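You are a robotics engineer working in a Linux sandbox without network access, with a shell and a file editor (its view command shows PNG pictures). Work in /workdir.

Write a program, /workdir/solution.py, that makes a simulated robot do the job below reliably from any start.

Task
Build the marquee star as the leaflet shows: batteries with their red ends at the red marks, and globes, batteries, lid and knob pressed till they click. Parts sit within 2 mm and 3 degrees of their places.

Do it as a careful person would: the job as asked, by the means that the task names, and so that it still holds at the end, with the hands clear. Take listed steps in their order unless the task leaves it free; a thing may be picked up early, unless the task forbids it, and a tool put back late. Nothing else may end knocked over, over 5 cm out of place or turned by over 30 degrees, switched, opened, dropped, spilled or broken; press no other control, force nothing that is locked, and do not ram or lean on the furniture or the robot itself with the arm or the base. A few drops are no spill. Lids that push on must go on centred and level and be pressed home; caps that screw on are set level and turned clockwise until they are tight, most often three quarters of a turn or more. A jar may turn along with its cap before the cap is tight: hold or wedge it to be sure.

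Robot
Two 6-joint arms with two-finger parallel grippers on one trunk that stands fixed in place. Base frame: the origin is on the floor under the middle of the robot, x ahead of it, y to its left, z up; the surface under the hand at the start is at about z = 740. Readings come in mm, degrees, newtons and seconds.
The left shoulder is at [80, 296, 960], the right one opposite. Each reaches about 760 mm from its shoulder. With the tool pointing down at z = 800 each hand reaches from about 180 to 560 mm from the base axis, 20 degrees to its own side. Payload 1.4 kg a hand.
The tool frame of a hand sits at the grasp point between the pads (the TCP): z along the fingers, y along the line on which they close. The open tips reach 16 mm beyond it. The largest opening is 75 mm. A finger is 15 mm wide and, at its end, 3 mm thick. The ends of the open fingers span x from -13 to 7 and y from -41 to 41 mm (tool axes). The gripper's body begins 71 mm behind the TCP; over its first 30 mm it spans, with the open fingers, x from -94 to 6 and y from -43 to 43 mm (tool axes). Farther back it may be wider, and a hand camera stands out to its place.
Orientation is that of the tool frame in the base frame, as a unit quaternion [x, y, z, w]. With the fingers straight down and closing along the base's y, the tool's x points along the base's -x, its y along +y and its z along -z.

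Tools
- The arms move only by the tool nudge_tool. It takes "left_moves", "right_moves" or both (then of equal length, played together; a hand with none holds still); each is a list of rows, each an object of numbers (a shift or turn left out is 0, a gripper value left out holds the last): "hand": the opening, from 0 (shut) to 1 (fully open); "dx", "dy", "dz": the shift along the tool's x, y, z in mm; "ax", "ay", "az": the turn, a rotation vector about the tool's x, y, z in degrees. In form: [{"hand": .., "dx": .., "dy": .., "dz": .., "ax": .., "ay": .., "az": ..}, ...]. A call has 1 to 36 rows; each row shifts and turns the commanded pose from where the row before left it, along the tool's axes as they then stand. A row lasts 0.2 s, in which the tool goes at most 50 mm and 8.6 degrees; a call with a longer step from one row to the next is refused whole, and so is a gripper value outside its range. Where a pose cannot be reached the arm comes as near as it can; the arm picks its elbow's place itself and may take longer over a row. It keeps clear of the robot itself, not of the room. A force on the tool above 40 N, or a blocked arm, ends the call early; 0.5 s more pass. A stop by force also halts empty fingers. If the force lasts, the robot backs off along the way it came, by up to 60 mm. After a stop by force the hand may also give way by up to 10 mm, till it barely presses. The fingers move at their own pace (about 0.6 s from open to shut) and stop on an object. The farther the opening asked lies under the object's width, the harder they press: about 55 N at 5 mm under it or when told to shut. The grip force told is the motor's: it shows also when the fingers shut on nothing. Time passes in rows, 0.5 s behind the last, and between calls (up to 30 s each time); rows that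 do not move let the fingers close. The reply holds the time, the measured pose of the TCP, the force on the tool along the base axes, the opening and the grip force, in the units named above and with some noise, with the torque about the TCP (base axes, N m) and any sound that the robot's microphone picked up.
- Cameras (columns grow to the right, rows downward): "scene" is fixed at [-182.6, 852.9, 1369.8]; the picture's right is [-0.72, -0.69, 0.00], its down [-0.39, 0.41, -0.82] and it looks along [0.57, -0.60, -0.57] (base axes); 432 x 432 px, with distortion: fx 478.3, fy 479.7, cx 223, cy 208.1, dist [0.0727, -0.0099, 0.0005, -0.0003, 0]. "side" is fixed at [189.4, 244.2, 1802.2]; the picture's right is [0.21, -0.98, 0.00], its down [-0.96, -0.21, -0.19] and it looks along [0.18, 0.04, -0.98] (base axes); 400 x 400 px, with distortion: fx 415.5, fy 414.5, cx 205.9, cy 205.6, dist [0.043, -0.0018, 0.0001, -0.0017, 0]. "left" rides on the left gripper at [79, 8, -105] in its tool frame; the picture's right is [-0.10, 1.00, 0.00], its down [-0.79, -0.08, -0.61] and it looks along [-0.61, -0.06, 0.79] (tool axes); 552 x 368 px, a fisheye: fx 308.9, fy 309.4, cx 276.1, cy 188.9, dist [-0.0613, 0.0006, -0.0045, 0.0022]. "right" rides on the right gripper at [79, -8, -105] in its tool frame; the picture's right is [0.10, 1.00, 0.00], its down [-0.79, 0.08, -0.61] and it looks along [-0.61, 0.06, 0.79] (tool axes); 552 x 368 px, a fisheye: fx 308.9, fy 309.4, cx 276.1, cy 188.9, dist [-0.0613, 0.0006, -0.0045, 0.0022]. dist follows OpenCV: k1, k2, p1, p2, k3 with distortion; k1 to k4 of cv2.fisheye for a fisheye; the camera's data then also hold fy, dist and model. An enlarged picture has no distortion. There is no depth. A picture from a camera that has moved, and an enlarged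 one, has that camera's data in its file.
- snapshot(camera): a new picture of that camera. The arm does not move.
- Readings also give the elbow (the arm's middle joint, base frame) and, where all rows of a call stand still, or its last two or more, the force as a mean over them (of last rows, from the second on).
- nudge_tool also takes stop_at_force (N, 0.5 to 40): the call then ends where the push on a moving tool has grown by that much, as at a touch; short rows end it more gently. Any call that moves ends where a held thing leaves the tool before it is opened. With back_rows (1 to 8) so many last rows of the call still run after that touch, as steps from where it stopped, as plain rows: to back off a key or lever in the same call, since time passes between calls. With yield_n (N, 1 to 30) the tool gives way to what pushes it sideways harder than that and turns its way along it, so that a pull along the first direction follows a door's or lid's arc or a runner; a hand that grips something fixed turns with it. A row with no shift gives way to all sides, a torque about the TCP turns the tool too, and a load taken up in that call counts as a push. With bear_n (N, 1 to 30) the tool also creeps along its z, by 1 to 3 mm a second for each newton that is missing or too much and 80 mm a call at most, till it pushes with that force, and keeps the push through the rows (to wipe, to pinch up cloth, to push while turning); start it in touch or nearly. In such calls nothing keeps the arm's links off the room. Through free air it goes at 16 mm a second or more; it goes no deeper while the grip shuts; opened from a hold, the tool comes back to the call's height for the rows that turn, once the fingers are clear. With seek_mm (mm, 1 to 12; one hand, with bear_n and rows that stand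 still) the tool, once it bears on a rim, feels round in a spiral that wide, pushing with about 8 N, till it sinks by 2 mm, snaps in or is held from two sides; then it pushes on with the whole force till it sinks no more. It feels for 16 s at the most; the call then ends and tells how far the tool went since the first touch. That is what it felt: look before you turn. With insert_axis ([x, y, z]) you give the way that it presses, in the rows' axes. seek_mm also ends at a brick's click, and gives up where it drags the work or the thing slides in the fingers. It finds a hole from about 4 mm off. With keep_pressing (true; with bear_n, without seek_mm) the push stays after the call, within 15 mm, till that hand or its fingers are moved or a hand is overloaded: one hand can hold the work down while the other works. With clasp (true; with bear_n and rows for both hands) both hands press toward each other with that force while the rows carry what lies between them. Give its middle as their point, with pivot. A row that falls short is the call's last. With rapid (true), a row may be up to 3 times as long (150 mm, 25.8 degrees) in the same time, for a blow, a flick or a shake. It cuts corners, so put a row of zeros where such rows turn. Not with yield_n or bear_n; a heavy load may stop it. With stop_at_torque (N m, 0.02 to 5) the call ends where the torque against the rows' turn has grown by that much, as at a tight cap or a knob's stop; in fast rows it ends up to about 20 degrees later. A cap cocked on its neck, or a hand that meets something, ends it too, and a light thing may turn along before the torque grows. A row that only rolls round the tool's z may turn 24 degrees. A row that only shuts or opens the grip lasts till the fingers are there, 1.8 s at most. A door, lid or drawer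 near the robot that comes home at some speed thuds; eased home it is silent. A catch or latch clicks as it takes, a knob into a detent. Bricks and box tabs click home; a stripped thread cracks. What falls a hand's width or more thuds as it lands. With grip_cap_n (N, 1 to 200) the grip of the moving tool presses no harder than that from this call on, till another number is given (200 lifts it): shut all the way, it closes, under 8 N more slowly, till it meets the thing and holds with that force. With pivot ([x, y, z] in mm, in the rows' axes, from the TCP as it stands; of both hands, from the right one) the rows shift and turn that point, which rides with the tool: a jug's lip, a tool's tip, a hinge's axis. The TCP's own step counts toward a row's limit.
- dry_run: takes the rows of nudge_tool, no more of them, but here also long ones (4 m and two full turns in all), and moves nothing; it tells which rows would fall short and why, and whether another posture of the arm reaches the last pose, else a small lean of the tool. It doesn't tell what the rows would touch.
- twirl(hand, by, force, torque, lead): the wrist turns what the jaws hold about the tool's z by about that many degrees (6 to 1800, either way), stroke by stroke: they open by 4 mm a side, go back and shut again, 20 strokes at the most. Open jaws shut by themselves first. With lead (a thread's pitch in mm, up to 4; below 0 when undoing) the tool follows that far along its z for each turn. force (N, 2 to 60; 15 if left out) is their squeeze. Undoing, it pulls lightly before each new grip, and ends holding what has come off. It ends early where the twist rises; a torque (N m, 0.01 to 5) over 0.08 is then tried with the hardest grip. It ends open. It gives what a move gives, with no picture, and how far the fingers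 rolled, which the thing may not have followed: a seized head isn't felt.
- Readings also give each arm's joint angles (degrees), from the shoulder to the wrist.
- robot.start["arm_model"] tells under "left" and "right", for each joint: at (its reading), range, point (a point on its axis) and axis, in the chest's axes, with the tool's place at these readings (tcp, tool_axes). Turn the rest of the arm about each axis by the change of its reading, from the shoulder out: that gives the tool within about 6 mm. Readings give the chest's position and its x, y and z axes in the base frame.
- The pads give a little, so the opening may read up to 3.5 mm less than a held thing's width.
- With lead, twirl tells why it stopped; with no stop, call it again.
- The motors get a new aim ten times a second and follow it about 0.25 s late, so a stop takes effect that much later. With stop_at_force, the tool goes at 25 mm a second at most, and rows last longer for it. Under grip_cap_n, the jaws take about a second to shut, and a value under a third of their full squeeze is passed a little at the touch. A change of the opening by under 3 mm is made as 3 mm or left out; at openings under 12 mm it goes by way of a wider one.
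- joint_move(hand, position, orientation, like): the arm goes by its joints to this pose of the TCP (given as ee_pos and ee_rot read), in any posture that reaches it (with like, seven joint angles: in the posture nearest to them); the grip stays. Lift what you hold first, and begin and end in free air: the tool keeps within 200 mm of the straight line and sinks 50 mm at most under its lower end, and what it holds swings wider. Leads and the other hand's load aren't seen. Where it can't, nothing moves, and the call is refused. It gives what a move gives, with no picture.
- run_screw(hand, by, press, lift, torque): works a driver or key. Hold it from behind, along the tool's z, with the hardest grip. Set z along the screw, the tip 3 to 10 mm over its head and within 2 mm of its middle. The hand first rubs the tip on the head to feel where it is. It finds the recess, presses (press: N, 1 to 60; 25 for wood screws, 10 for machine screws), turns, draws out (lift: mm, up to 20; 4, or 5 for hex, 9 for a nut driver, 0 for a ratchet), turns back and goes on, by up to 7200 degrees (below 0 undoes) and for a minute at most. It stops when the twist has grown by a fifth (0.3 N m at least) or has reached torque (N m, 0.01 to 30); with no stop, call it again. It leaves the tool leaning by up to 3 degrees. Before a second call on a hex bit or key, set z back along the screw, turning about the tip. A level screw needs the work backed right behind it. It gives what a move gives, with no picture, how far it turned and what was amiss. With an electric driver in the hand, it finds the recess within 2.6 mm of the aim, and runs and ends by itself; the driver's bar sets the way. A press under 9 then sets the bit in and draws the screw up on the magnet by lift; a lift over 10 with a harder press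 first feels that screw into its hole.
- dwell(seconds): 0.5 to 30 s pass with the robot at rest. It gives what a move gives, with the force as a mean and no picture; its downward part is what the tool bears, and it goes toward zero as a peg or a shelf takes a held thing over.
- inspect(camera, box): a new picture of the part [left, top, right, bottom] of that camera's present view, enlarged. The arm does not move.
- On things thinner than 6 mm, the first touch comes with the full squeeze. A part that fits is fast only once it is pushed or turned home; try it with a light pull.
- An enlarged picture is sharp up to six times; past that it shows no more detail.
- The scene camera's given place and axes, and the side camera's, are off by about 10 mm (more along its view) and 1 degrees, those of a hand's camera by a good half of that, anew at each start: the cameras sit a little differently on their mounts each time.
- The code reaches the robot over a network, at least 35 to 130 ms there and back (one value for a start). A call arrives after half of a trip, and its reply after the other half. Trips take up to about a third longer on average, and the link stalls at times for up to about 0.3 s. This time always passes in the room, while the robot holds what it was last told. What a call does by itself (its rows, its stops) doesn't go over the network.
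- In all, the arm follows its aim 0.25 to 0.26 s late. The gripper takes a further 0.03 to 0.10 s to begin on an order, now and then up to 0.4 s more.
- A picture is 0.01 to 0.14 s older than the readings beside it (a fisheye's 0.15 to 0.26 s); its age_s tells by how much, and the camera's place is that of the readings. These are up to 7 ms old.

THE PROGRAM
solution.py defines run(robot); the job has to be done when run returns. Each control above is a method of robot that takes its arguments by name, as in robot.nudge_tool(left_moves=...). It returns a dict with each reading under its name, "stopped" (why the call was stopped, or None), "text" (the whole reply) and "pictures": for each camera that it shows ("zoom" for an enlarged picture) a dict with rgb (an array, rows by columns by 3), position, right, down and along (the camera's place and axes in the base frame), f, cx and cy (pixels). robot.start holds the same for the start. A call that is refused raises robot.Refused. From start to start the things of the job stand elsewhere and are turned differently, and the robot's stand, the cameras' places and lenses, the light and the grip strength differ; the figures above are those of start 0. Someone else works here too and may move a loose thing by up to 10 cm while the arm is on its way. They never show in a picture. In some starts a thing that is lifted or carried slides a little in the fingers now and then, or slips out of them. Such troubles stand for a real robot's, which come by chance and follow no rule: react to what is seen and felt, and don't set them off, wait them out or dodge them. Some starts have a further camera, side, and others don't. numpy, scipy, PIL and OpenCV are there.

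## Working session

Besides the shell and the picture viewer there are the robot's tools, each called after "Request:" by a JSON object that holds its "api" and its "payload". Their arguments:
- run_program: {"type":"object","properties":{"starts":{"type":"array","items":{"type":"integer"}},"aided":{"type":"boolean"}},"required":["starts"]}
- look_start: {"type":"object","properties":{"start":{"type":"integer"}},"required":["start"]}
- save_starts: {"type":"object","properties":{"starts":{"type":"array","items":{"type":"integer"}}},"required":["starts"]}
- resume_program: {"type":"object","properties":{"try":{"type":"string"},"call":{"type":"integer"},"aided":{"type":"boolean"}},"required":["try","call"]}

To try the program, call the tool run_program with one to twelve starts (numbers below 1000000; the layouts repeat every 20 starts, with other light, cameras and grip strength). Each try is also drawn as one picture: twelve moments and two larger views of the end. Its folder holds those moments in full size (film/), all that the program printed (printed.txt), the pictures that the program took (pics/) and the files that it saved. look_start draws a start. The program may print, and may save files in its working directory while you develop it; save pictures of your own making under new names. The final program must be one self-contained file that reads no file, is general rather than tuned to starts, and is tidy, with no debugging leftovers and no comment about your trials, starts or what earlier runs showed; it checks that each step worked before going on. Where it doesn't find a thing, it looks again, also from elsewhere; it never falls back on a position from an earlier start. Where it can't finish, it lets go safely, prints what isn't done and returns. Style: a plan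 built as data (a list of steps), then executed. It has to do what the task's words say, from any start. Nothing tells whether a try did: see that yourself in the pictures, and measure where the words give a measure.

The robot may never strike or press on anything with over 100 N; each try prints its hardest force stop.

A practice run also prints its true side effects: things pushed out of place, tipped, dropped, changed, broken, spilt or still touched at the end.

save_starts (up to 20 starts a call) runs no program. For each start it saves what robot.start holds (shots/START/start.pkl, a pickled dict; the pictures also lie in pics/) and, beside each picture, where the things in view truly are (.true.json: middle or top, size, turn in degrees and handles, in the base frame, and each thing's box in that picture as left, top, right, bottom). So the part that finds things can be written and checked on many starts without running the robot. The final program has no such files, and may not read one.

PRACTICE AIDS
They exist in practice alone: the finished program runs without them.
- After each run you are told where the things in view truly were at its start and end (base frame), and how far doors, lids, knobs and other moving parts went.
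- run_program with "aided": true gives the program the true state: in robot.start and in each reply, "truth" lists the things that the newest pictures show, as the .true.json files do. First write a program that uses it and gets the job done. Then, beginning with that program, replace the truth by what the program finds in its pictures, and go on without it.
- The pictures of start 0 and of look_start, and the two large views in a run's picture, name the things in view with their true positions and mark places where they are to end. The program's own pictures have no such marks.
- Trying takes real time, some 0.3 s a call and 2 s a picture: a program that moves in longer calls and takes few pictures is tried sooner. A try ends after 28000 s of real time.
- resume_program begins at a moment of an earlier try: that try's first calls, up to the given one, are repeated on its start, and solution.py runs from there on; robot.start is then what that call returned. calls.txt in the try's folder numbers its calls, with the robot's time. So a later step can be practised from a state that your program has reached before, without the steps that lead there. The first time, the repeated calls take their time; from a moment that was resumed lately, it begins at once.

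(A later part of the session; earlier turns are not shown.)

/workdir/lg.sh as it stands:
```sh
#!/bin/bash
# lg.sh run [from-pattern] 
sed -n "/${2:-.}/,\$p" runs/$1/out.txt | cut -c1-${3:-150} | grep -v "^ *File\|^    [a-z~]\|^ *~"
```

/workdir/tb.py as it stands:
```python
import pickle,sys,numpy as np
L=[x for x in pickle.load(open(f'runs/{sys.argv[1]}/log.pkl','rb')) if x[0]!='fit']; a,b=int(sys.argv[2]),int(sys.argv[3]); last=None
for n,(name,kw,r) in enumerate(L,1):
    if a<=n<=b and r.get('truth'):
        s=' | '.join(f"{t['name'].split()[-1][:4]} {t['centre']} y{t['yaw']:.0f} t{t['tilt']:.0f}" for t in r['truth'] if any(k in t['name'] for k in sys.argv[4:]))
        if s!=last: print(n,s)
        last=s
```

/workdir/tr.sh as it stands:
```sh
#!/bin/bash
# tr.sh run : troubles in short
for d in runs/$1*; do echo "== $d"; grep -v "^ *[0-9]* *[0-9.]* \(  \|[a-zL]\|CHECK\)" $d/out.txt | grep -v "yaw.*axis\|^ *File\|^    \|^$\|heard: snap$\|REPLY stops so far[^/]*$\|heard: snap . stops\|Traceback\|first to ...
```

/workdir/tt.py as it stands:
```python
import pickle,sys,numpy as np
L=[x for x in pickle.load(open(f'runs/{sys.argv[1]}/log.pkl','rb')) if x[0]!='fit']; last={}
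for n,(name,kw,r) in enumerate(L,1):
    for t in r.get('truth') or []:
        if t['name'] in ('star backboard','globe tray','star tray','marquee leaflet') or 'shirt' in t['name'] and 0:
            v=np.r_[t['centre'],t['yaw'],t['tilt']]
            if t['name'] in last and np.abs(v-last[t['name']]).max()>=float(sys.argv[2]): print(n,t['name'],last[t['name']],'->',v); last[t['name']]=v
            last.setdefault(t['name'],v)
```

Request:
{"api": "run_program", "payload": {"starts": [2,5,7,8,9,10], "aided": true}}

```text
start 2: the program ran to its end; ended at 1400 s after 604 calls; force stops 0; side effects: none; picture: runs/028_start2/film.png
truly, at the start (base frame, mm): star backboard middle [458.0, 93.0, 751.0], turned -94.0 degrees; glitter liner middle [430.0, 366.0, 775.0], turned -97.0 degrees; star rim middle [431.0, 366.0, 759.0], turned -97.0 degrees; white globe middle [502.0, -97.0, 758.0], turned 119.0 degrees; pink globe middle [509.0, -123.0, 758.0], turned -59.0 degrees; white globe middle [566.0, -335.0, 752.0], turned -103.0 degrees; white globe middle [485.0, -145.0, 761.0], turned -86.0 degrees; pink globe middle [489.0, -215.0, 761.0], turned -86.0 degrees; battery middle [345.0, -129.0, 760.0], turned -86.0 degrees; battery middle [389.0, -126.0, 760.0], turned -86.0 degrees; battery middle [433.0, -123.0, 760.0], turned -86.0 degrees; battery lid middle [359.0, -221.0, 755.0], turned -50.0 degrees; dimmer knob middle [427.0, -216.0, 754.0], turned 171.0 degrees; globe tray middle [447.0, -183.0, 749.0], turned -86.0 degrees; star tray middle [426.0, 366.0, 753.0], turned -97.0 degrees; marquee leaflet middle [747.0, 80.0, 873.0], turned -84.0 degrees
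truly, at the end (base frame, mm): star backboard middle [458.0, 92.0, 751.0], turned -94.0 degrees; glitter liner middle [486.0, 82.0, 760.0], turned -165.0 degrees; star rim middle [488.0, 100.0, 758.0], turned -22.0 degrees; white globe middle [438.0, 61.0, 769.0], turned 63.0 degrees; pink globe middle [497.0, 38.0, 769.0], turned -174.0 degrees; white globe middle [538.0, 87.0, 769.0], turned -63.0 degrees; white globe middle [442.0, 125.0, 769.0], turned -87.0 degrees; pink globe middle [504.0, 141.0, 769.0], turned 27.0 degrees; battery middle [358.0, 112.0, 755.0], turned -94.0 degrees; battery middle [376.0, 111.0, 754.0], turned -94.0 degrees; battery middle [340.0, 113.0, 754.0], turned -94.0 degrees; battery lid middle [358.0, 112.0, 765.0], turned 86.0 degrees; dimmer knob middle [354.0, 52.0, 759.0], turned 93.0 degrees; star tray middle [426.0, 366.0, 753.0], turned -97.0 degrees; globe tray middle [447.0, -183.0, 749.0], turned -86.0 degrees
all steps done

start 5: the program ran to its end; ended at 1529 s after 716 calls; force stops 0; side effects: none; picture: runs/028_start5/film.png
truly, at the start (base frame, mm): star backboard middle [353.0, 127.0, 751.0], turned -89.0 degrees; glitter liner middle [380.0, 448.0, 775.0], turned -87.0 degrees; star rim middle [381.0, 448.0, 759.0], turned -87.0 degrees; white globe middle [482.0, -61.0, 759.0], turned -147.0 degrees; pink globe middle [561.0, -174.0, 752.0], turned 2.0 degrees; white globe middle [512.0, -393.0, 752.0], turned 83.0 degrees; white globe middle [404.0, -137.0, 758.0], turned -161.0 degrees; pink globe middle [446.0, -203.0, 758.0], turned 99.0 degrees; battery middle [296.0, -85.0, 760.0], turned -90.0 degrees; battery middle [340.0, -85.0, 760.0], turned -90.0 degrees; battery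 middle [384.0, -85.0, 760.0], turned -90.0 degrees; battery lid middle [317.0, -200.0, 755.0], turned -90.0 degrees; dimmer knob middle [381.0, -243.0, 754.0], turned -116.0 degrees; globe tray middle [395.0, -145.0, 749.0], turned -90.0 degrees; marquee leaflet middle [693.0, 136.0, 873.0], turned -98.0 degrees; star tray middle [376.0, 447.0, 753.0], turned -87.0 degrees
truly, at the end (base frame, mm): star backboard middle [356.0, 118.0, 751.0], turned -84.0 degrees; glitter liner middle [386.0, 113.0, 760.0], turned -156.0 degrees; star rim middle [373.0, 126.0, 758.0], turned 60.0 degrees; white globe middle [335.0, 147.0, 769.0], turned 171.0 degrees; pink globe middle [404.0, 71.0, 769.0], turned 121.0 degrees; white globe middle [342.0, 84.0, 769.0], turned 66.0 degrees; white globe middle [435.0, 126.0, 769.0], turned -52.0 degrees; pink globe middle [392.0, 173.0, 769.0], turned -166.0 degrees; battery middle [254.0, 120.0, 754.0], turned -82.0 degrees; battery middle [272.0, 122.0, 754.0], turned -82.0 degrees; battery middle [236.0, 118.0, 754.0], turned -84.0 degrees; battery lid middle [254.0, 120.0, 765.0], turned -83.0 degrees; dimmer knob middle [260.0, 61.0, 759.0], turned -114.0 degrees; star tray middle [376.0, 447.0, 753.0], turned -87.0 degrees; folded teal t-shirt middle [581.0, -507.0, 771.0], turned -88.0 degrees
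all steps done

start 7: the program ran to its end; ended at 934 s after 415 calls; force stops 0; side effects: none; picture: runs/028_start7/film.png
truly, at the start (base frame, mm): star backboard middle [454.0, 292.0, 751.0], turned -80.0 degrees; glitter liner middle [438.0, 594.0, 781.0], turned -83.0 degrees; star rim middle [395.0, 580.0, 759.0], turned 169.0 degrees; white globe middle [529.0, 69.0, 758.0], turned -58.0 degrees; pink globe middle [576.0, 26.0, 758.0], turned -7.0 degrees; white globe middle [572.0, -76.0, 758.0], turned 15.0 degrees; white globe middle [488.0, 124.0, 758.0], turned -34.0 degrees; pink globe middle [469.0, -16.0, 758.0], turned -34.0 degrees; battery middle [360.0, 75.0, 760.0], turned -91.0 degrees; battery middle [404.0, 75.0, 760.0], turned -91.0 degrees; battery middle [448.0, 74.0, 760.0], turned -91.0 degrees; battery lid middle [379.0, -40.0, 755.0], turned -91.0 degrees; dimmer knob middle [433.0, -78.0, 754.0], turned -45.0 degrees; globe tray middle [458.0, 13.0, 749.0], turned -91.0 degrees; star tray middle [416.0, 596.0, 753.0], turned -91.0 degrees
truly, at the end (base frame, mm): star backboard middle [454.0, 293.0, 751.0], turned -81.0 degrees; glitter liner middle [488.0, 299.0, 760.0], turned -81.0 degrees; star rim middle [481.0, 308.0, 758.0], turned -9.0 degrees; white globe middle [533.0, 306.0, 769.0], turned -125.0 degrees; pink globe middle [505.0, 249.0, 769.0], turned -101.0 degrees; white globe middle [442.0, 259.0, 769.0], turned -96.0 degrees; white globe middle [431.0, 322.0, 769.0], turned -139.0 degrees; pink globe middle [488.0, 351.0, 769.0], turned -110.0 degrees; battery middle [370.0, 293.0, 754.0], turned -81.0 degrees; battery middle [352.0, 290.0, 754.0], turned -81.0 degrees; battery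 middle [334.0, 288.0, 754.0], turned -80.0 degrees; battery lid middle [352.0, 291.0, 765.0], turned -80.0 degrees; dimmer knob middle [362.0, 231.0, 759.0], turned -63.0 degrees; star tray middle [416.0, 596.0, 753.0], turned -91.0 degrees
all steps done

start 8: the program ran to its end; ended at 979 s after 430 calls; force stops 0; side effects: none; picture: runs/028_start8/film.png
truly, at the start (base frame, mm): star backboard middle [498.0, 290.0, 751.0], turned -90.0 degrees; glitter liner middle [462.0, 555.0, 775.0], turned -91.0 degrees; star rim middle [462.0, 555.0, 759.0], turned -91.0 degrees; white globe middle [607.0, 36.0, 758.0], turned 83.0 degrees; pink globe middle [579.0, -3.0, 761.0], turned -95.0 degrees; white globe middle [543.0, -76.0, 758.0], turned -154.0 degrees; white globe middle [531.0, 21.0, 758.0], turned 154.0 degrees; pink globe middle [488.0, -24.0, 758.0], turned -104.0 degrees; battery middle [391.0, 75.0, 760.0], turned -95.0 degrees; battery middle [435.0, 71.0, 760.0], turned -95.0 degrees; battery middle [479.0, 67.0, 760.0], turned -95.0 degrees; battery lid middle [402.0, -42.0, 755.0], turned -95.0 degrees; dimmer knob middle [470.0, -68.0, 754.0], turned -95.0 degrees; globe tray middle [484.0, 6.0, 749.0], turned -95.0 degrees; folded teal t-shirt middle [680.0, -354.0, 771.0], turned -89.0 degrees; star tray middle [457.0, 555.0, 753.0], turned -91.0 degrees
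truly, at the end (base frame, mm): star backboard middle [421.0, 298.0, 751.0], turned -90.0 degrees; glitter liner middle [438.0, 304.0, 760.0], turned 54.0 degrees; star rim middle [449.0, 288.0, 758.0], turned -162.0 degrees; white globe middle [403.0, 266.0, 769.0], turned 0.0 degrees; pink globe middle [463.0, 349.0, 769.0], turned -81.0 degrees; white globe middle [500.0, 298.0, 769.0], turned 59.0 degrees; white globe middle [403.0, 330.0, 769.0], turned -147.0 degrees; pink globe middle [463.0, 247.0, 769.0], turned 160.0 degrees; battery middle [319.0, 312.0, 754.0], turned -90.0 degrees; battery middle [337.0, 312.0, 754.0], turned -90.0 degrees; battery middle [301.0, 312.0, 754.0], turned -89.0 degrees; battery lid middle [319.0, 312.0, 765.0], turned -90.0 degrees; dimmer knob middle [319.0, 252.0, 759.0], turned -135.0 degrees; star tray middle [457.0, 555.0, 753.0], turned -91.0 degrees
all steps done

start 9: the program ran to its end; ended at 1108 s after 458 calls; force stops 0; side effects: none; picture: runs/028_start9/film.png
truly, at the start (base frame, mm): star backboard middle [367.0, 160.0, 751.0], turned -95.0 degrees; glitter liner middle [388.0, 444.0, 775.0], turned -81.0 degrees; star rim middle [388.0, 444.0, 759.0], turned -81.0 degrees; white globe middle [463.0, -26.0, 758.0], turned -92.0 degrees; pink globe middle [482.0, -98.0, 758.0], turned 84.0 degrees; white globe middle [464.0, -182.0, 758.0], turned -29.0 degrees; white globe middle [438.0, -99.0, 761.0], turned -89.0 degrees; pink globe middle [434.0, -225.0, 758.0], turned -7.0 degrees; battery middle [299.0, -75.0, 760.0], turned -89.0 degrees; battery middle [343.0, -75.0, 760.0], turned -89.0 degrees; battery middle [387.0, -74.0, 760.0], turned -89.0 degrees;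 battery lid middle [313.0, -166.0, 755.0], turned -54.0 degrees; dimmer knob middle [394.0, -131.0, 754.0], turned 86.0 degrees; globe tray middle [398.0, -134.0, 749.0], turned -89.0 degrees; folded teal t-shirt middle [580.0, -505.0, 771.0], turned -89.0 degrees; folded teal t-shirt middle [590.0, -501.0, 750.0], turned -91.0 degrees
truly, at the end (base frame, mm): star backboard middle [369.0, 159.0, 751.0], turned -95.0 degrees; glitter liner middle [397.0, 147.0, 760.0], turned -167.0 degrees; star rim middle [386.0, 163.0, 758.0], turned 49.0 degrees; white globe middle [348.0, 128.0, 769.0], turned -42.0 degrees; pink globe middle [407.0, 104.0, 769.0], turned -74.0 degrees; white globe middle [353.0, 192.0, 769.0], turned 90.0 degrees; white globe middle [448.0, 152.0, 769.0], turned -136.0 degrees; pink globe middle [415.0, 206.0, 769.0], turned 3.0 degrees; battery middle [269.0, 181.0, 754.0], turned -94.0 degrees; battery middle [287.0, 179.0, 754.0], turned -94.0 degrees; battery middle [251.0, 182.0, 754.0], turned -95.0 degrees; battery lid middle [269.0, 181.0, 765.0], turned 85.0 degrees; dimmer knob middle [264.0, 121.0, 759.0], turned 46.0 degrees; star tray middle [383.0, 443.0, 753.0], turned -81.0 degrees; folded teal t-shirt middle [580.0, -505.0, 771.0], turned -89.0 degrees; folded teal t-shirt middle [590.0, -501.0, 750.0], turned -91.0 degrees
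all steps done

start 10: the program ran to its end; ended at 1173 s after 478 calls; force stops 0; side effects: none; picture: runs/028_start10/film.png
truly, at the start (base frame, mm): star backboard middle [421.0, 180.0, 751.0], turned -93.0 degrees; glitter liner middle [390.0, 449.0, 781.0], turned -80.0 degrees; star rim middle [368.0, 474.0, 759.0], turned 14.0 degrees; white globe middle [498.0, -8.0, 758.0], turned 79.0 degrees; pink globe middle [486.0, -108.0, 761.0], turned -94.0 degrees; white globe middle [459.0, -187.0, 758.0], turned -91.0 degrees; white globe middle [446.0, -36.0, 758.0], turned 141.0 degrees; pink globe middle [445.0, -110.0, 758.0], turned 89.0 degrees; battery middle [296.0, -36.0, 760.0], turned -94.0 degrees; battery middle [340.0, -38.0, 760.0], turned -94.0 degrees; battery middle [384.0, -41.0, 760.0], turned -94.0 degrees; battery lid middle [310.0, -152.0, 755.0], turned -94.0 degrees; dimmer knob middle [389.0, -126.0, 754.0], turned 87.0 degrees; globe tray middle [391.0, -102.0, 749.0], turned -94.0 degrees; star tray middle [385.0, 447.0, 753.0], turned -87.0 degrees; marquee leaflet middle [690.0, 180.0, 873.0], turned -88.0 degrees
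truly, at the end (base frame, mm): star backboard middle [421.0, 180.0, 751.0], turned -93.0 degrees; glitter liner middle [456.0, 179.0, 760.0], turned -93.0 degrees; star rim middle [456.0, 178.0, 758.0], turned -93.0 degrees; white globe middle [401.0, 149.0, 769.0], turned 3.0 degrees; pink globe middle [466.0, 229.0, 769.0], turned -138.0 degrees; white globe middle [501.0, 176.0, 769.0], turned 171.0 degrees; white globe middle [405.0, 213.0, 769.0], turned 135.0 degrees; pink globe middle [461.0, 127.0, 769.0], turned 128.0 degrees; battery middle [338.0, 198.0, 754.0], turned -92.0 degrees; battery middle [320.0, 199.0, 754.0], turned -93.0 degrees; battery middle [303.0, 200.0, 754.0], turned -92.0 degrees; battery lid middle [321.0, 199.0, 765.0], turned -93.0 degrees; dimmer knob middle [318.0, 139.0, 759.0], turned 73.0 degrees; star tray middle [385.0, 447.0, 753.0], turned -87.0 degrees; folded teal t-shirt middle [580.0, -455.0, 771.0], turned -89.0 degrees; folded teal t-shirt middle [590.0, -451.0, 750.0], turned -91.0 degrees
all steps done
```

```bash
cd /workdir; rm -rf dev_bak5; cp -r dev dev_bak5; ./tr.sh 028 150; for s in 5 8 9; do echo $s; python3 tt.py 028_start$s 2; done; python3 ins.py 028 '\||p18|18:|w14'
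```

```text
== runs/028_start10
D0@106|D1@125| 158  378.9 REPLY left hand out of reach, approached as far as the arm can: row 8 (row 8: the arm would meet the robot's body; short by 7.0 mm and 0.0|white globe at the top: the arm fell short|D2@179|D3@218|D4@263|white globe at the lower left: the white globe is not where it was|D5@321|D6@366|D7@392|D8@415|D9@438|D10@457|D11@476|real 2000.5561697483063 cpu 188.546816029|
== runs/028_start2
D0@144|D1@164|D2@203|D3@236|      4 pink globe on the right: the pink globe is not where it was|pink globe on the right: no hand can get at the pink globe|white globe at the lower left: the white globe is not where it was|D4@310|      2 pink globe on the right: something is in the way of the hand|D5@375|D6@421|D7@445|D8@468|D9@491|battery lid: no lid is in sight|D10@583|D11@602|real 2619.8883833885193 cpu 283.846691623|
== runs/028_start5
D0@112|D1@134|D2@174|D3@228|D4@296|D5@337| 358  875.1 REPLY stopped in row 8 (right hand): the held thing left the tool; the commanded pose is now the measured one|white globe at the lower right: stopped in row 8 (right hand): the held thing left the tool; the commanded pose is now the measured one|D6@379|D7@403|D8@439|D9@476|D10@501|      2 dimmer knob: the knob does not go in|D11@714|real 3166.288629770279 cpu 179.335732049|
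== runs/028_start7
D0@108|D1@129|D2@162|D3@196|D4@233|D5@264|D6@300|D7@324|D8@349|D9@373|D10@391|D11@413|real 1606.8928961753845 cpu 98.372387629|
== runs/028_start8
D0@135|D1@157|D2@189|D3@208|D4@241|D5@272|D6@317|D7@342|D8@367|D9@392|D10@410|D11@428|real 1682.4478652477264 cpu 124.951670791|
== runs/028_start9
D0@104|D1@127|D2@170|D3@203|D4@253|D5@293|D6@327|D7@354|D8@378|D9@416|D10@437|D11@456|real 1831.8483538627625 cpu 137.436109585|
5
602 star backboard [353. 127. 751. -89.   0.] -> [354. 124. 751. -87.   0.]
611 star backboard [354. 124. 751. -87.   0.] -> [355. 123. 753. -86.   1.]
614 star backboard [355. 123. 753. -86.   1.] -> [355. 122. 751. -86.   0.]
638 star backboard [355. 122. 751. -86.   0.] -> [355. 120. 753. -85.   1.]
640 star backboard [355. 120. 753. -85.   1.] -> [355. 120. 751. -85.   0.]
650 star backboard [355. 120. 751. -85.   0.] -> [356. 118. 751. -84.   0.]
8
111 star backboard [498. 290. 751. -90.   0.] -> [420. 298. 751. -90.   0.]
9
251 star backboard [367. 160. 751. -95.   0.] -> [369. 159. 751. -95.   0.]
  5  208 globe l w25 c0.2 R357 r0 t0 d[0.3 0.1 2.4] 4:-3.6 8:-4.5 13:-5.9 SNAP 18:-7.4
  5  246 globe r w25 c0.9 R502 r18 t-9 d[-0.2 -0.5 8.8] 4:3.3 | d[-1.0 -0.7 7.7] 4:2.4 | d[0.5 -0.1 7.3] 4:1.8 | d[0.0 0.1 1.6] 4:-4.5 8:-5.4 SNAP 13:-6.7
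  5  502 knob  r w18 c0.0 R426 r-0 t1 d[0.1 0.9 2.7] 4:-4.0 8:-4.8 13:-5.4 18:-6.0 | d[0.6 1.0 4.8] 4:-1.7 8:-2.5 13:-3.4 18:-4.1 23:-7.6 | d[0.1 0.1 11.4] 4:4.9 | d[0.4 1.2 11.2] 4:5.0 | d[-0.3 0.5 11.4] 4:4.8 | d[-0.2 -0.2 12.4] 4:6.2 | d[-0.3 1.4 11.1] 4:5.0
  5  585 knob  r w18 c0.1 R425 r1 t6 d[-0.1 1.1 5.4] 4:-1.1 8:-1.8 13:-2.4 18:-4.2 | d[-0.7 0.8 6.6] 4:0.1 | d[0.6 0.7 7.7] 4:1.3 | d[0.3 0.1 12.5] 4:6.2 | d[-0.1 2.1 7.0] 4:0.5 | d[0.5 0.7 3.4] 4:-3.3 8:-3.7 13:-4.6 18:-5.9 23:-11.0 | d[0.2 0.4 12.2] 4:6.0
  5  665 knob  r w18 c0.3 R415 r-2 t6 d[-0.0 0.8 4.3] 4:-2.8 8:-3.7 13:-4.0 18:-5.5 | d[-0.3 0.9 3.5] 4:-3.5 8:-4.1 13:-4.6 18:-5.5 23:-8.4 | d[-1.2 0.8 2.5] 4:-4.3 8:-4.9 13:-5.3 18:-6.1 SNAP 23:-9.4
  9  128 globe l w25 c1.4 R411 r6 t-25 d[-0.2 -0.5 9.4] 4:3.9 | d[-1.0 -0.2 8.5] 4:3.0 | d[0.2 -0.5 0.9] 4:-4.7 8:-6.0 SNAP 13:-8.1
```

```bash
cd /workdir && ./lg.sh 028_start5 "DONE 10" 170 | grep -v "settle\|board share\|put changes" | head -75; python3 tb.py 028_start5 502 545 knob | cut -c1-120 | tr '\n' ';'
```

```text
 501 1181.9 DONE 10 battery lid
 502 1182.9 CHECKPOINT c11
 502 1182.9 LEG dimmer knob: right cost 0.0 last True w 18 take [ 377.08 -242.3   769.  ] z [ 0.01 -0.   -1.  ] put [253.82  79.45 775.84] z [-0.01  0.   -1.  ]
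 504 1188.7 sight knob share 1.00 length 40 off [ 2.22 -0.19 -3.13 -0.49  0.24 -0.4 ] at [ 379.48 -242.65  742.89] axis [-0.    0.01  1.  ] error 3.1 hue 0.12 [f144]
 504 1188.7 sight knob share 1.00 length 43 off [ 2.77 -0.35 -1.18 -0.66  0.28 -0.15] at [ 380.   -242.83  744.85] axis [-0.    0.01  1.  ] error 1.2 hue 0.12 [f145]
 504 1188.7 take changes by [-2.74  0.91  0.02  0.71  0.04  0.  ] cost 3.1
 506 1194.0 gripped width 16.7 for 18 miss [ 0.27  0.26 -0.97] force [-0.13 -0.39  1.93]
 507 1196.5 lifted width 16.7 force [ 0.9 -0.6 -0.9]
 510 1201.7 held knob share 0.88 length 45 off [-0.11 -0.03  1.53 -2.84 -4.67 -0.51] in tool [ 0.32 -0.15 21.  ] [f147]
 512 1205.2 held knob share 0.74 length 47 off [-0.18  0.03 -0.09  1.1  -0.69 -0.08] in tool [ 0.49 -0.18 21.1 ] [f148]
 514 1208.1 held knob share 0.82 length 46 off [ 0.15  0.03  0.05 -0.33 -1.34 -0.2 ] in tool [ 0.36 -0.11 21.04] [f149]
 515 1209.9 down miss [0.08 0.91 2.69] force [ 0.9 -0.6  3.6]
 516 1211.5 bear 4 z 753.4 ceiling 757.4 force [0.55 0.48 6.02]
 517 1213.0 bear 8 z 752.6 ceiling 757.4 force [ 0.47  0.39 11.  ]
 518 1214.8 bear 13 z 752.0 ceiling 757.4 force [ 0.55  0.05 17.52]
 519 1216.6 bear 18 z 751.4 ceiling 757.4 force [ 0.27  0.02 23.45]
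 520 1218.5 relaxed miss [0.38 0.67 2.39] force [ 0.26 -0.18  1.91]
 523 1220.3 held knob share 0.86 length 48 off [-0.37  0.14  1.47 -0.05 -2.52  0.03] in tool [ 0.94 -0.1  19.63] [f151]
 525 1223.4 held knob share 0.82 length 46 off [-0.04 -0.07  0.07 -0.37  0.18  0.03] in tool [ 0.96 -0.18 19.56] [f152]
 526 1225.3 down miss [0.56 0.97 4.77] force [ 0.4 -1.3  3.3]
 527 1226.8 bear 4 z 755.8 ceiling 757.5 force [-0.34 -0.56  5.84]
 528 1228.4 bear 8 z 755.0 ceiling 757.5 force [-0.49 -0.25 10.37]
 529 1230.1 bear 13 z 754.1 ceiling 757.5 force [ 0.41  0.58 16.08]
 530 1231.9 bear 18 z 753.4 ceiling 757.5 force [-0.23 -0.28 22.94]
 531 1233.6 bear 23 z 749.9 ceiling 757.5 force [ 1.44  1.24 28.01]
 532 1235.8 relaxed miss [0.26 0.   3.72] force [-1.55 -1.57  2.13]
 535 1237.5 held knob share 0.86 length 48 off [-0.07  0.01  0.54 -0.12 -0.95 -0.15] in tool [ 1.12 -0.19 19.04] [f154]
 540 1248.7 held knob share 0.86 length 48 off [ 0.01  0.03  0.02  0.02 -0.06 -0.1 ] in tool [ 1.12 -0.16 19.02] [f155]
 541 1250.4 down miss [ 0.14  0.11 11.36] force [ 0.3 -2.3  5.7]
 542 1251.7 bear 4 z 762.3 ceiling 757.4 force [0.74 0.28 6.07]
 543 1253.3 relaxed miss [ 1.15 -0.79 11.57] force [-0.36 -0.9   0.07]
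 546 1254.9 held knob share 0.83 length 49 off [-0.07  0.01  0.22 -0.01 -0.13 -0.28] in tool [ 1.24 -0.17 18.82] [f157]
 549 1260.5 held knob share 0.76 length 47 off [-0.08 -0.12  0.02 -0.49  0.57  0.02] in tool [ 1.28 -0.31 18.82] [f158]
 550 1262.4 down miss [ 0.41  1.22 11.17] force [-1.2 -2.1  5.5]
 551 1263.8 bear 4 z 762.7 ceiling 757.7 force [-0.88 -1.09  5.68]
 552 1265.1 relaxed miss [ 1.2  -0.54 11.74] force [-0.33 -0.53 -0.76]
 555 1266.7 held knob share 0.83 length 48 off [ 0.02  0.04  0.05  0.04 -0.35  0.29] in tool [ 1.28 -0.27 18.77] [f160]
 557 1269.6 held knob share 0.81 length 48 off [ 0.06  0.09  0.01  0.41 -0.38 -0.12] in tool [ 1.25 -0.16 18.76] [f161]
 558 1271.5 down miss [-0.33  0.54 11.42] force [ 1.7 -0.2  6.2]
 559 1273.0 bear 4 z 762.7 ceiling 757.9 force [ 0.28 -0.49  6.18]
 560 1274.4 relaxed miss [ 0.78 -0.13 11.59] force [0.27 0.32 0.89]
 563 1275.9 held knob share 0.89 length 49 off [-0.06  0.02  0.35 -0.   -0.58  0.39] in tool [ 1.38 -0.17 18.43] [f163]
 565 1278.8 held knob share 0.84 length 48 off [-0.11 -0.06  0.01 -0.18  0.89 -0.08] in tool [ 1.46 -0.26 18.43] [f164]
 566 1280.7 down miss [-0.16 -0.16 12.44] force [1.7 0.5 6.1]
 567 1282.0 bear 4 z 763.9 ceiling 757.7 force [-0.03 -0.18  5.89]
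 568 1283.4 relaxed miss [ 0.47 -1.22 13.06] force [ 0.61  1.02 -0.34]
 571 1284.8 held knob share 0.89 length 49 off [ 0.09  0.05 -0.12  0.2  -0.36 -0.16] in tool [ 1.37 -0.19 18.54] [f166]
 573 1287.7 held knob share 0.84 length 47 off [-0.03 -0.05  0.01 -0.26  0.12 -0.08] in tool [ 1.38 -0.24 18.54] [f167]
 574 1289.5 down miss [-0.27  1.36 11.13] force [ 1.5 -0.1  6.4]
 575 1290.9 bear 4 z 762.7 ceiling 757.7 force [ 0.74 -0.2   6.04]
 576 1292.2 relaxed miss [ 0.28  0.69 11.45] force [ 0.47  1.   -0.13]
dimmer knob: the knob does not go in
 581 1306.3    touch 6.8 force [ 1.4 -0.5  0.2]
 582 1307.8    touch 3.8 force [-0.4  0.3  3.9]
 583 1309.4    touch -0.0 force [-3.4 -1.2  6. ]
 583 1309.4 set down miss [ 0.86  1.11 -3.92] force [-3.4 -1.2  6. ]
 585 1313.7 LEG dimmer knob: right cost 0.1 last True w 18 take [ 376.9  -239.93  768.77] z [ 0.08 -0.03 -1.  ] put [256.2   77.17 774.81] z [-0.08  0.06 -0.99]
 587 1316.6 sight knob share 1.00 length 39 off [ 0.92 -0.78 -2.67  0.57  0.56  3.37] at [ 381.02 -242.1   743.6 ] axis [-0.17  0.06  0.98] error 2.4 hue 0.12 [f168]
 587 1316.6 take changes by [-1.91 -0.54  0.13 -0.32  0.74 -0.03] cost 3.1
 589 1321.8 gripped width 16.7 for 18 miss [-0.09 -1.29 -0.46] force [ 0.48 -0.15  1.67]
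 590 1324.4 lifted width 16.7 force [-0.5 -0.4 -0.4]
 593 1329.7 held knob share 0.84 length 47 off [-1.27  0.2   1.25 -0.91 -1.86 -0.03] in tool [ 1.12 -0.33 21.83] [f170]
 595 1333.3 held knob share 0.84 length 46 off [-0.09  0.05  0.04  0.1   0.03  0.19] in tool [ 1.22 -0.33 21.8 ] [f171]
 596 1335.1 down miss [-0.11  1.07  5.43] force [ 1.1 -1.   3.7]
 597 1336.7 bear 4 z 756.1 ceiling 757.2 force [0.42 0.41 6.33]
 598 1338.4 bear 8 z 755.4 ceiling 757.2 force [-0.1   0.08 10.41]
 599 1340.2 bear 13 z 754.8 ceiling 757.2 force [-0.32 -0.53 18.2 ]
 600 1341.9 bear 18 z 753.0 ceiling 757.2 force [ 0.07 -0.69 23.22]
 601 1343.9 relaxed miss [0.76 0.39 4.89] force [0.44 0.71 1.69]
 604 1345.7 held knob share 0.80 length 46 off [-0.15  0.02  0.84 -0.44 -1.21  0.31] in tool [ 1.48 -0.36 20.99] [f173]
 607 1351.4 held knob share 0.80 length 47 off [-0.05 -0.03  0.04 -0.07  0.18  0.09] in tool [ 1.51 -0.42 20.96] [f174]
 608 1353.0 down miss [-0.67  0.78  6.56] force [-0.4 -0.1  4.1]
 609 1354.6 bear 4 z 756.9 ceiling 756.8 force [-0.7  -1.11  6.19]
 610 1355.9 relaxed miss [0.71 0.07 6.68] force [-0.1   0.55  0.28]
 613 1357.7 held knob share 0.72 length 50 off [-0.09 -0.08  0.36 -0.64 -0.18  0.3 ] in tool [ 1.61 -0.52 20.61] [f176]
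502 knob [381.0, -243.0, 754.0] y-116 t0;507 knob [381.0, -243.0, 793.0] y-116 t0;508 knob [252.0, 78.0, 801.0] y-113 t1;511 knob [253.0, 78.0, 770.0] y-113 t6;513 knob [254.0, 77.0, 771.0] y-113 t6;515 knob [253.0, 78.0, 761.0] y-113 t6;516 knob [253.0, 78.0, 760.0] y-113 t6;519 knob [253.0, 78.0, 760.0] y-113 t7;521 knob [253.0, 76.0, 774.0] y-113 t7;524 knob [254.0, 77.0, 769.0] y-113 t10;526 knob [254.0, 78.0, 761.0] y-113 t10;529 knob [254.0, 78.0, 760.0] y-113 t10;531 knob [254.0, 78.0, 760.0] y-113 t9;532 knob [254.0, 78.0, 760.0] y-114 t9;533 knob [256.0, 76.0, 774.0] y-113 t8;536 knob [256.0, 76.0, 769.0] y-113 t8;537 knob [256.0, 75.0, 769.0] y-113 t9;538 knob [256.0, 73.0, 768.0] y-113 t9;539 knob [257.0, 74.0, 768.0] y-113 t8;541 knob [257.0, 75.0, 767.0] y-113 t8;542 knob [257.0, 75.0, 767.0] y-113 t9;544 knob [257.0, 75.0, 773.0] y-113 t9;
```

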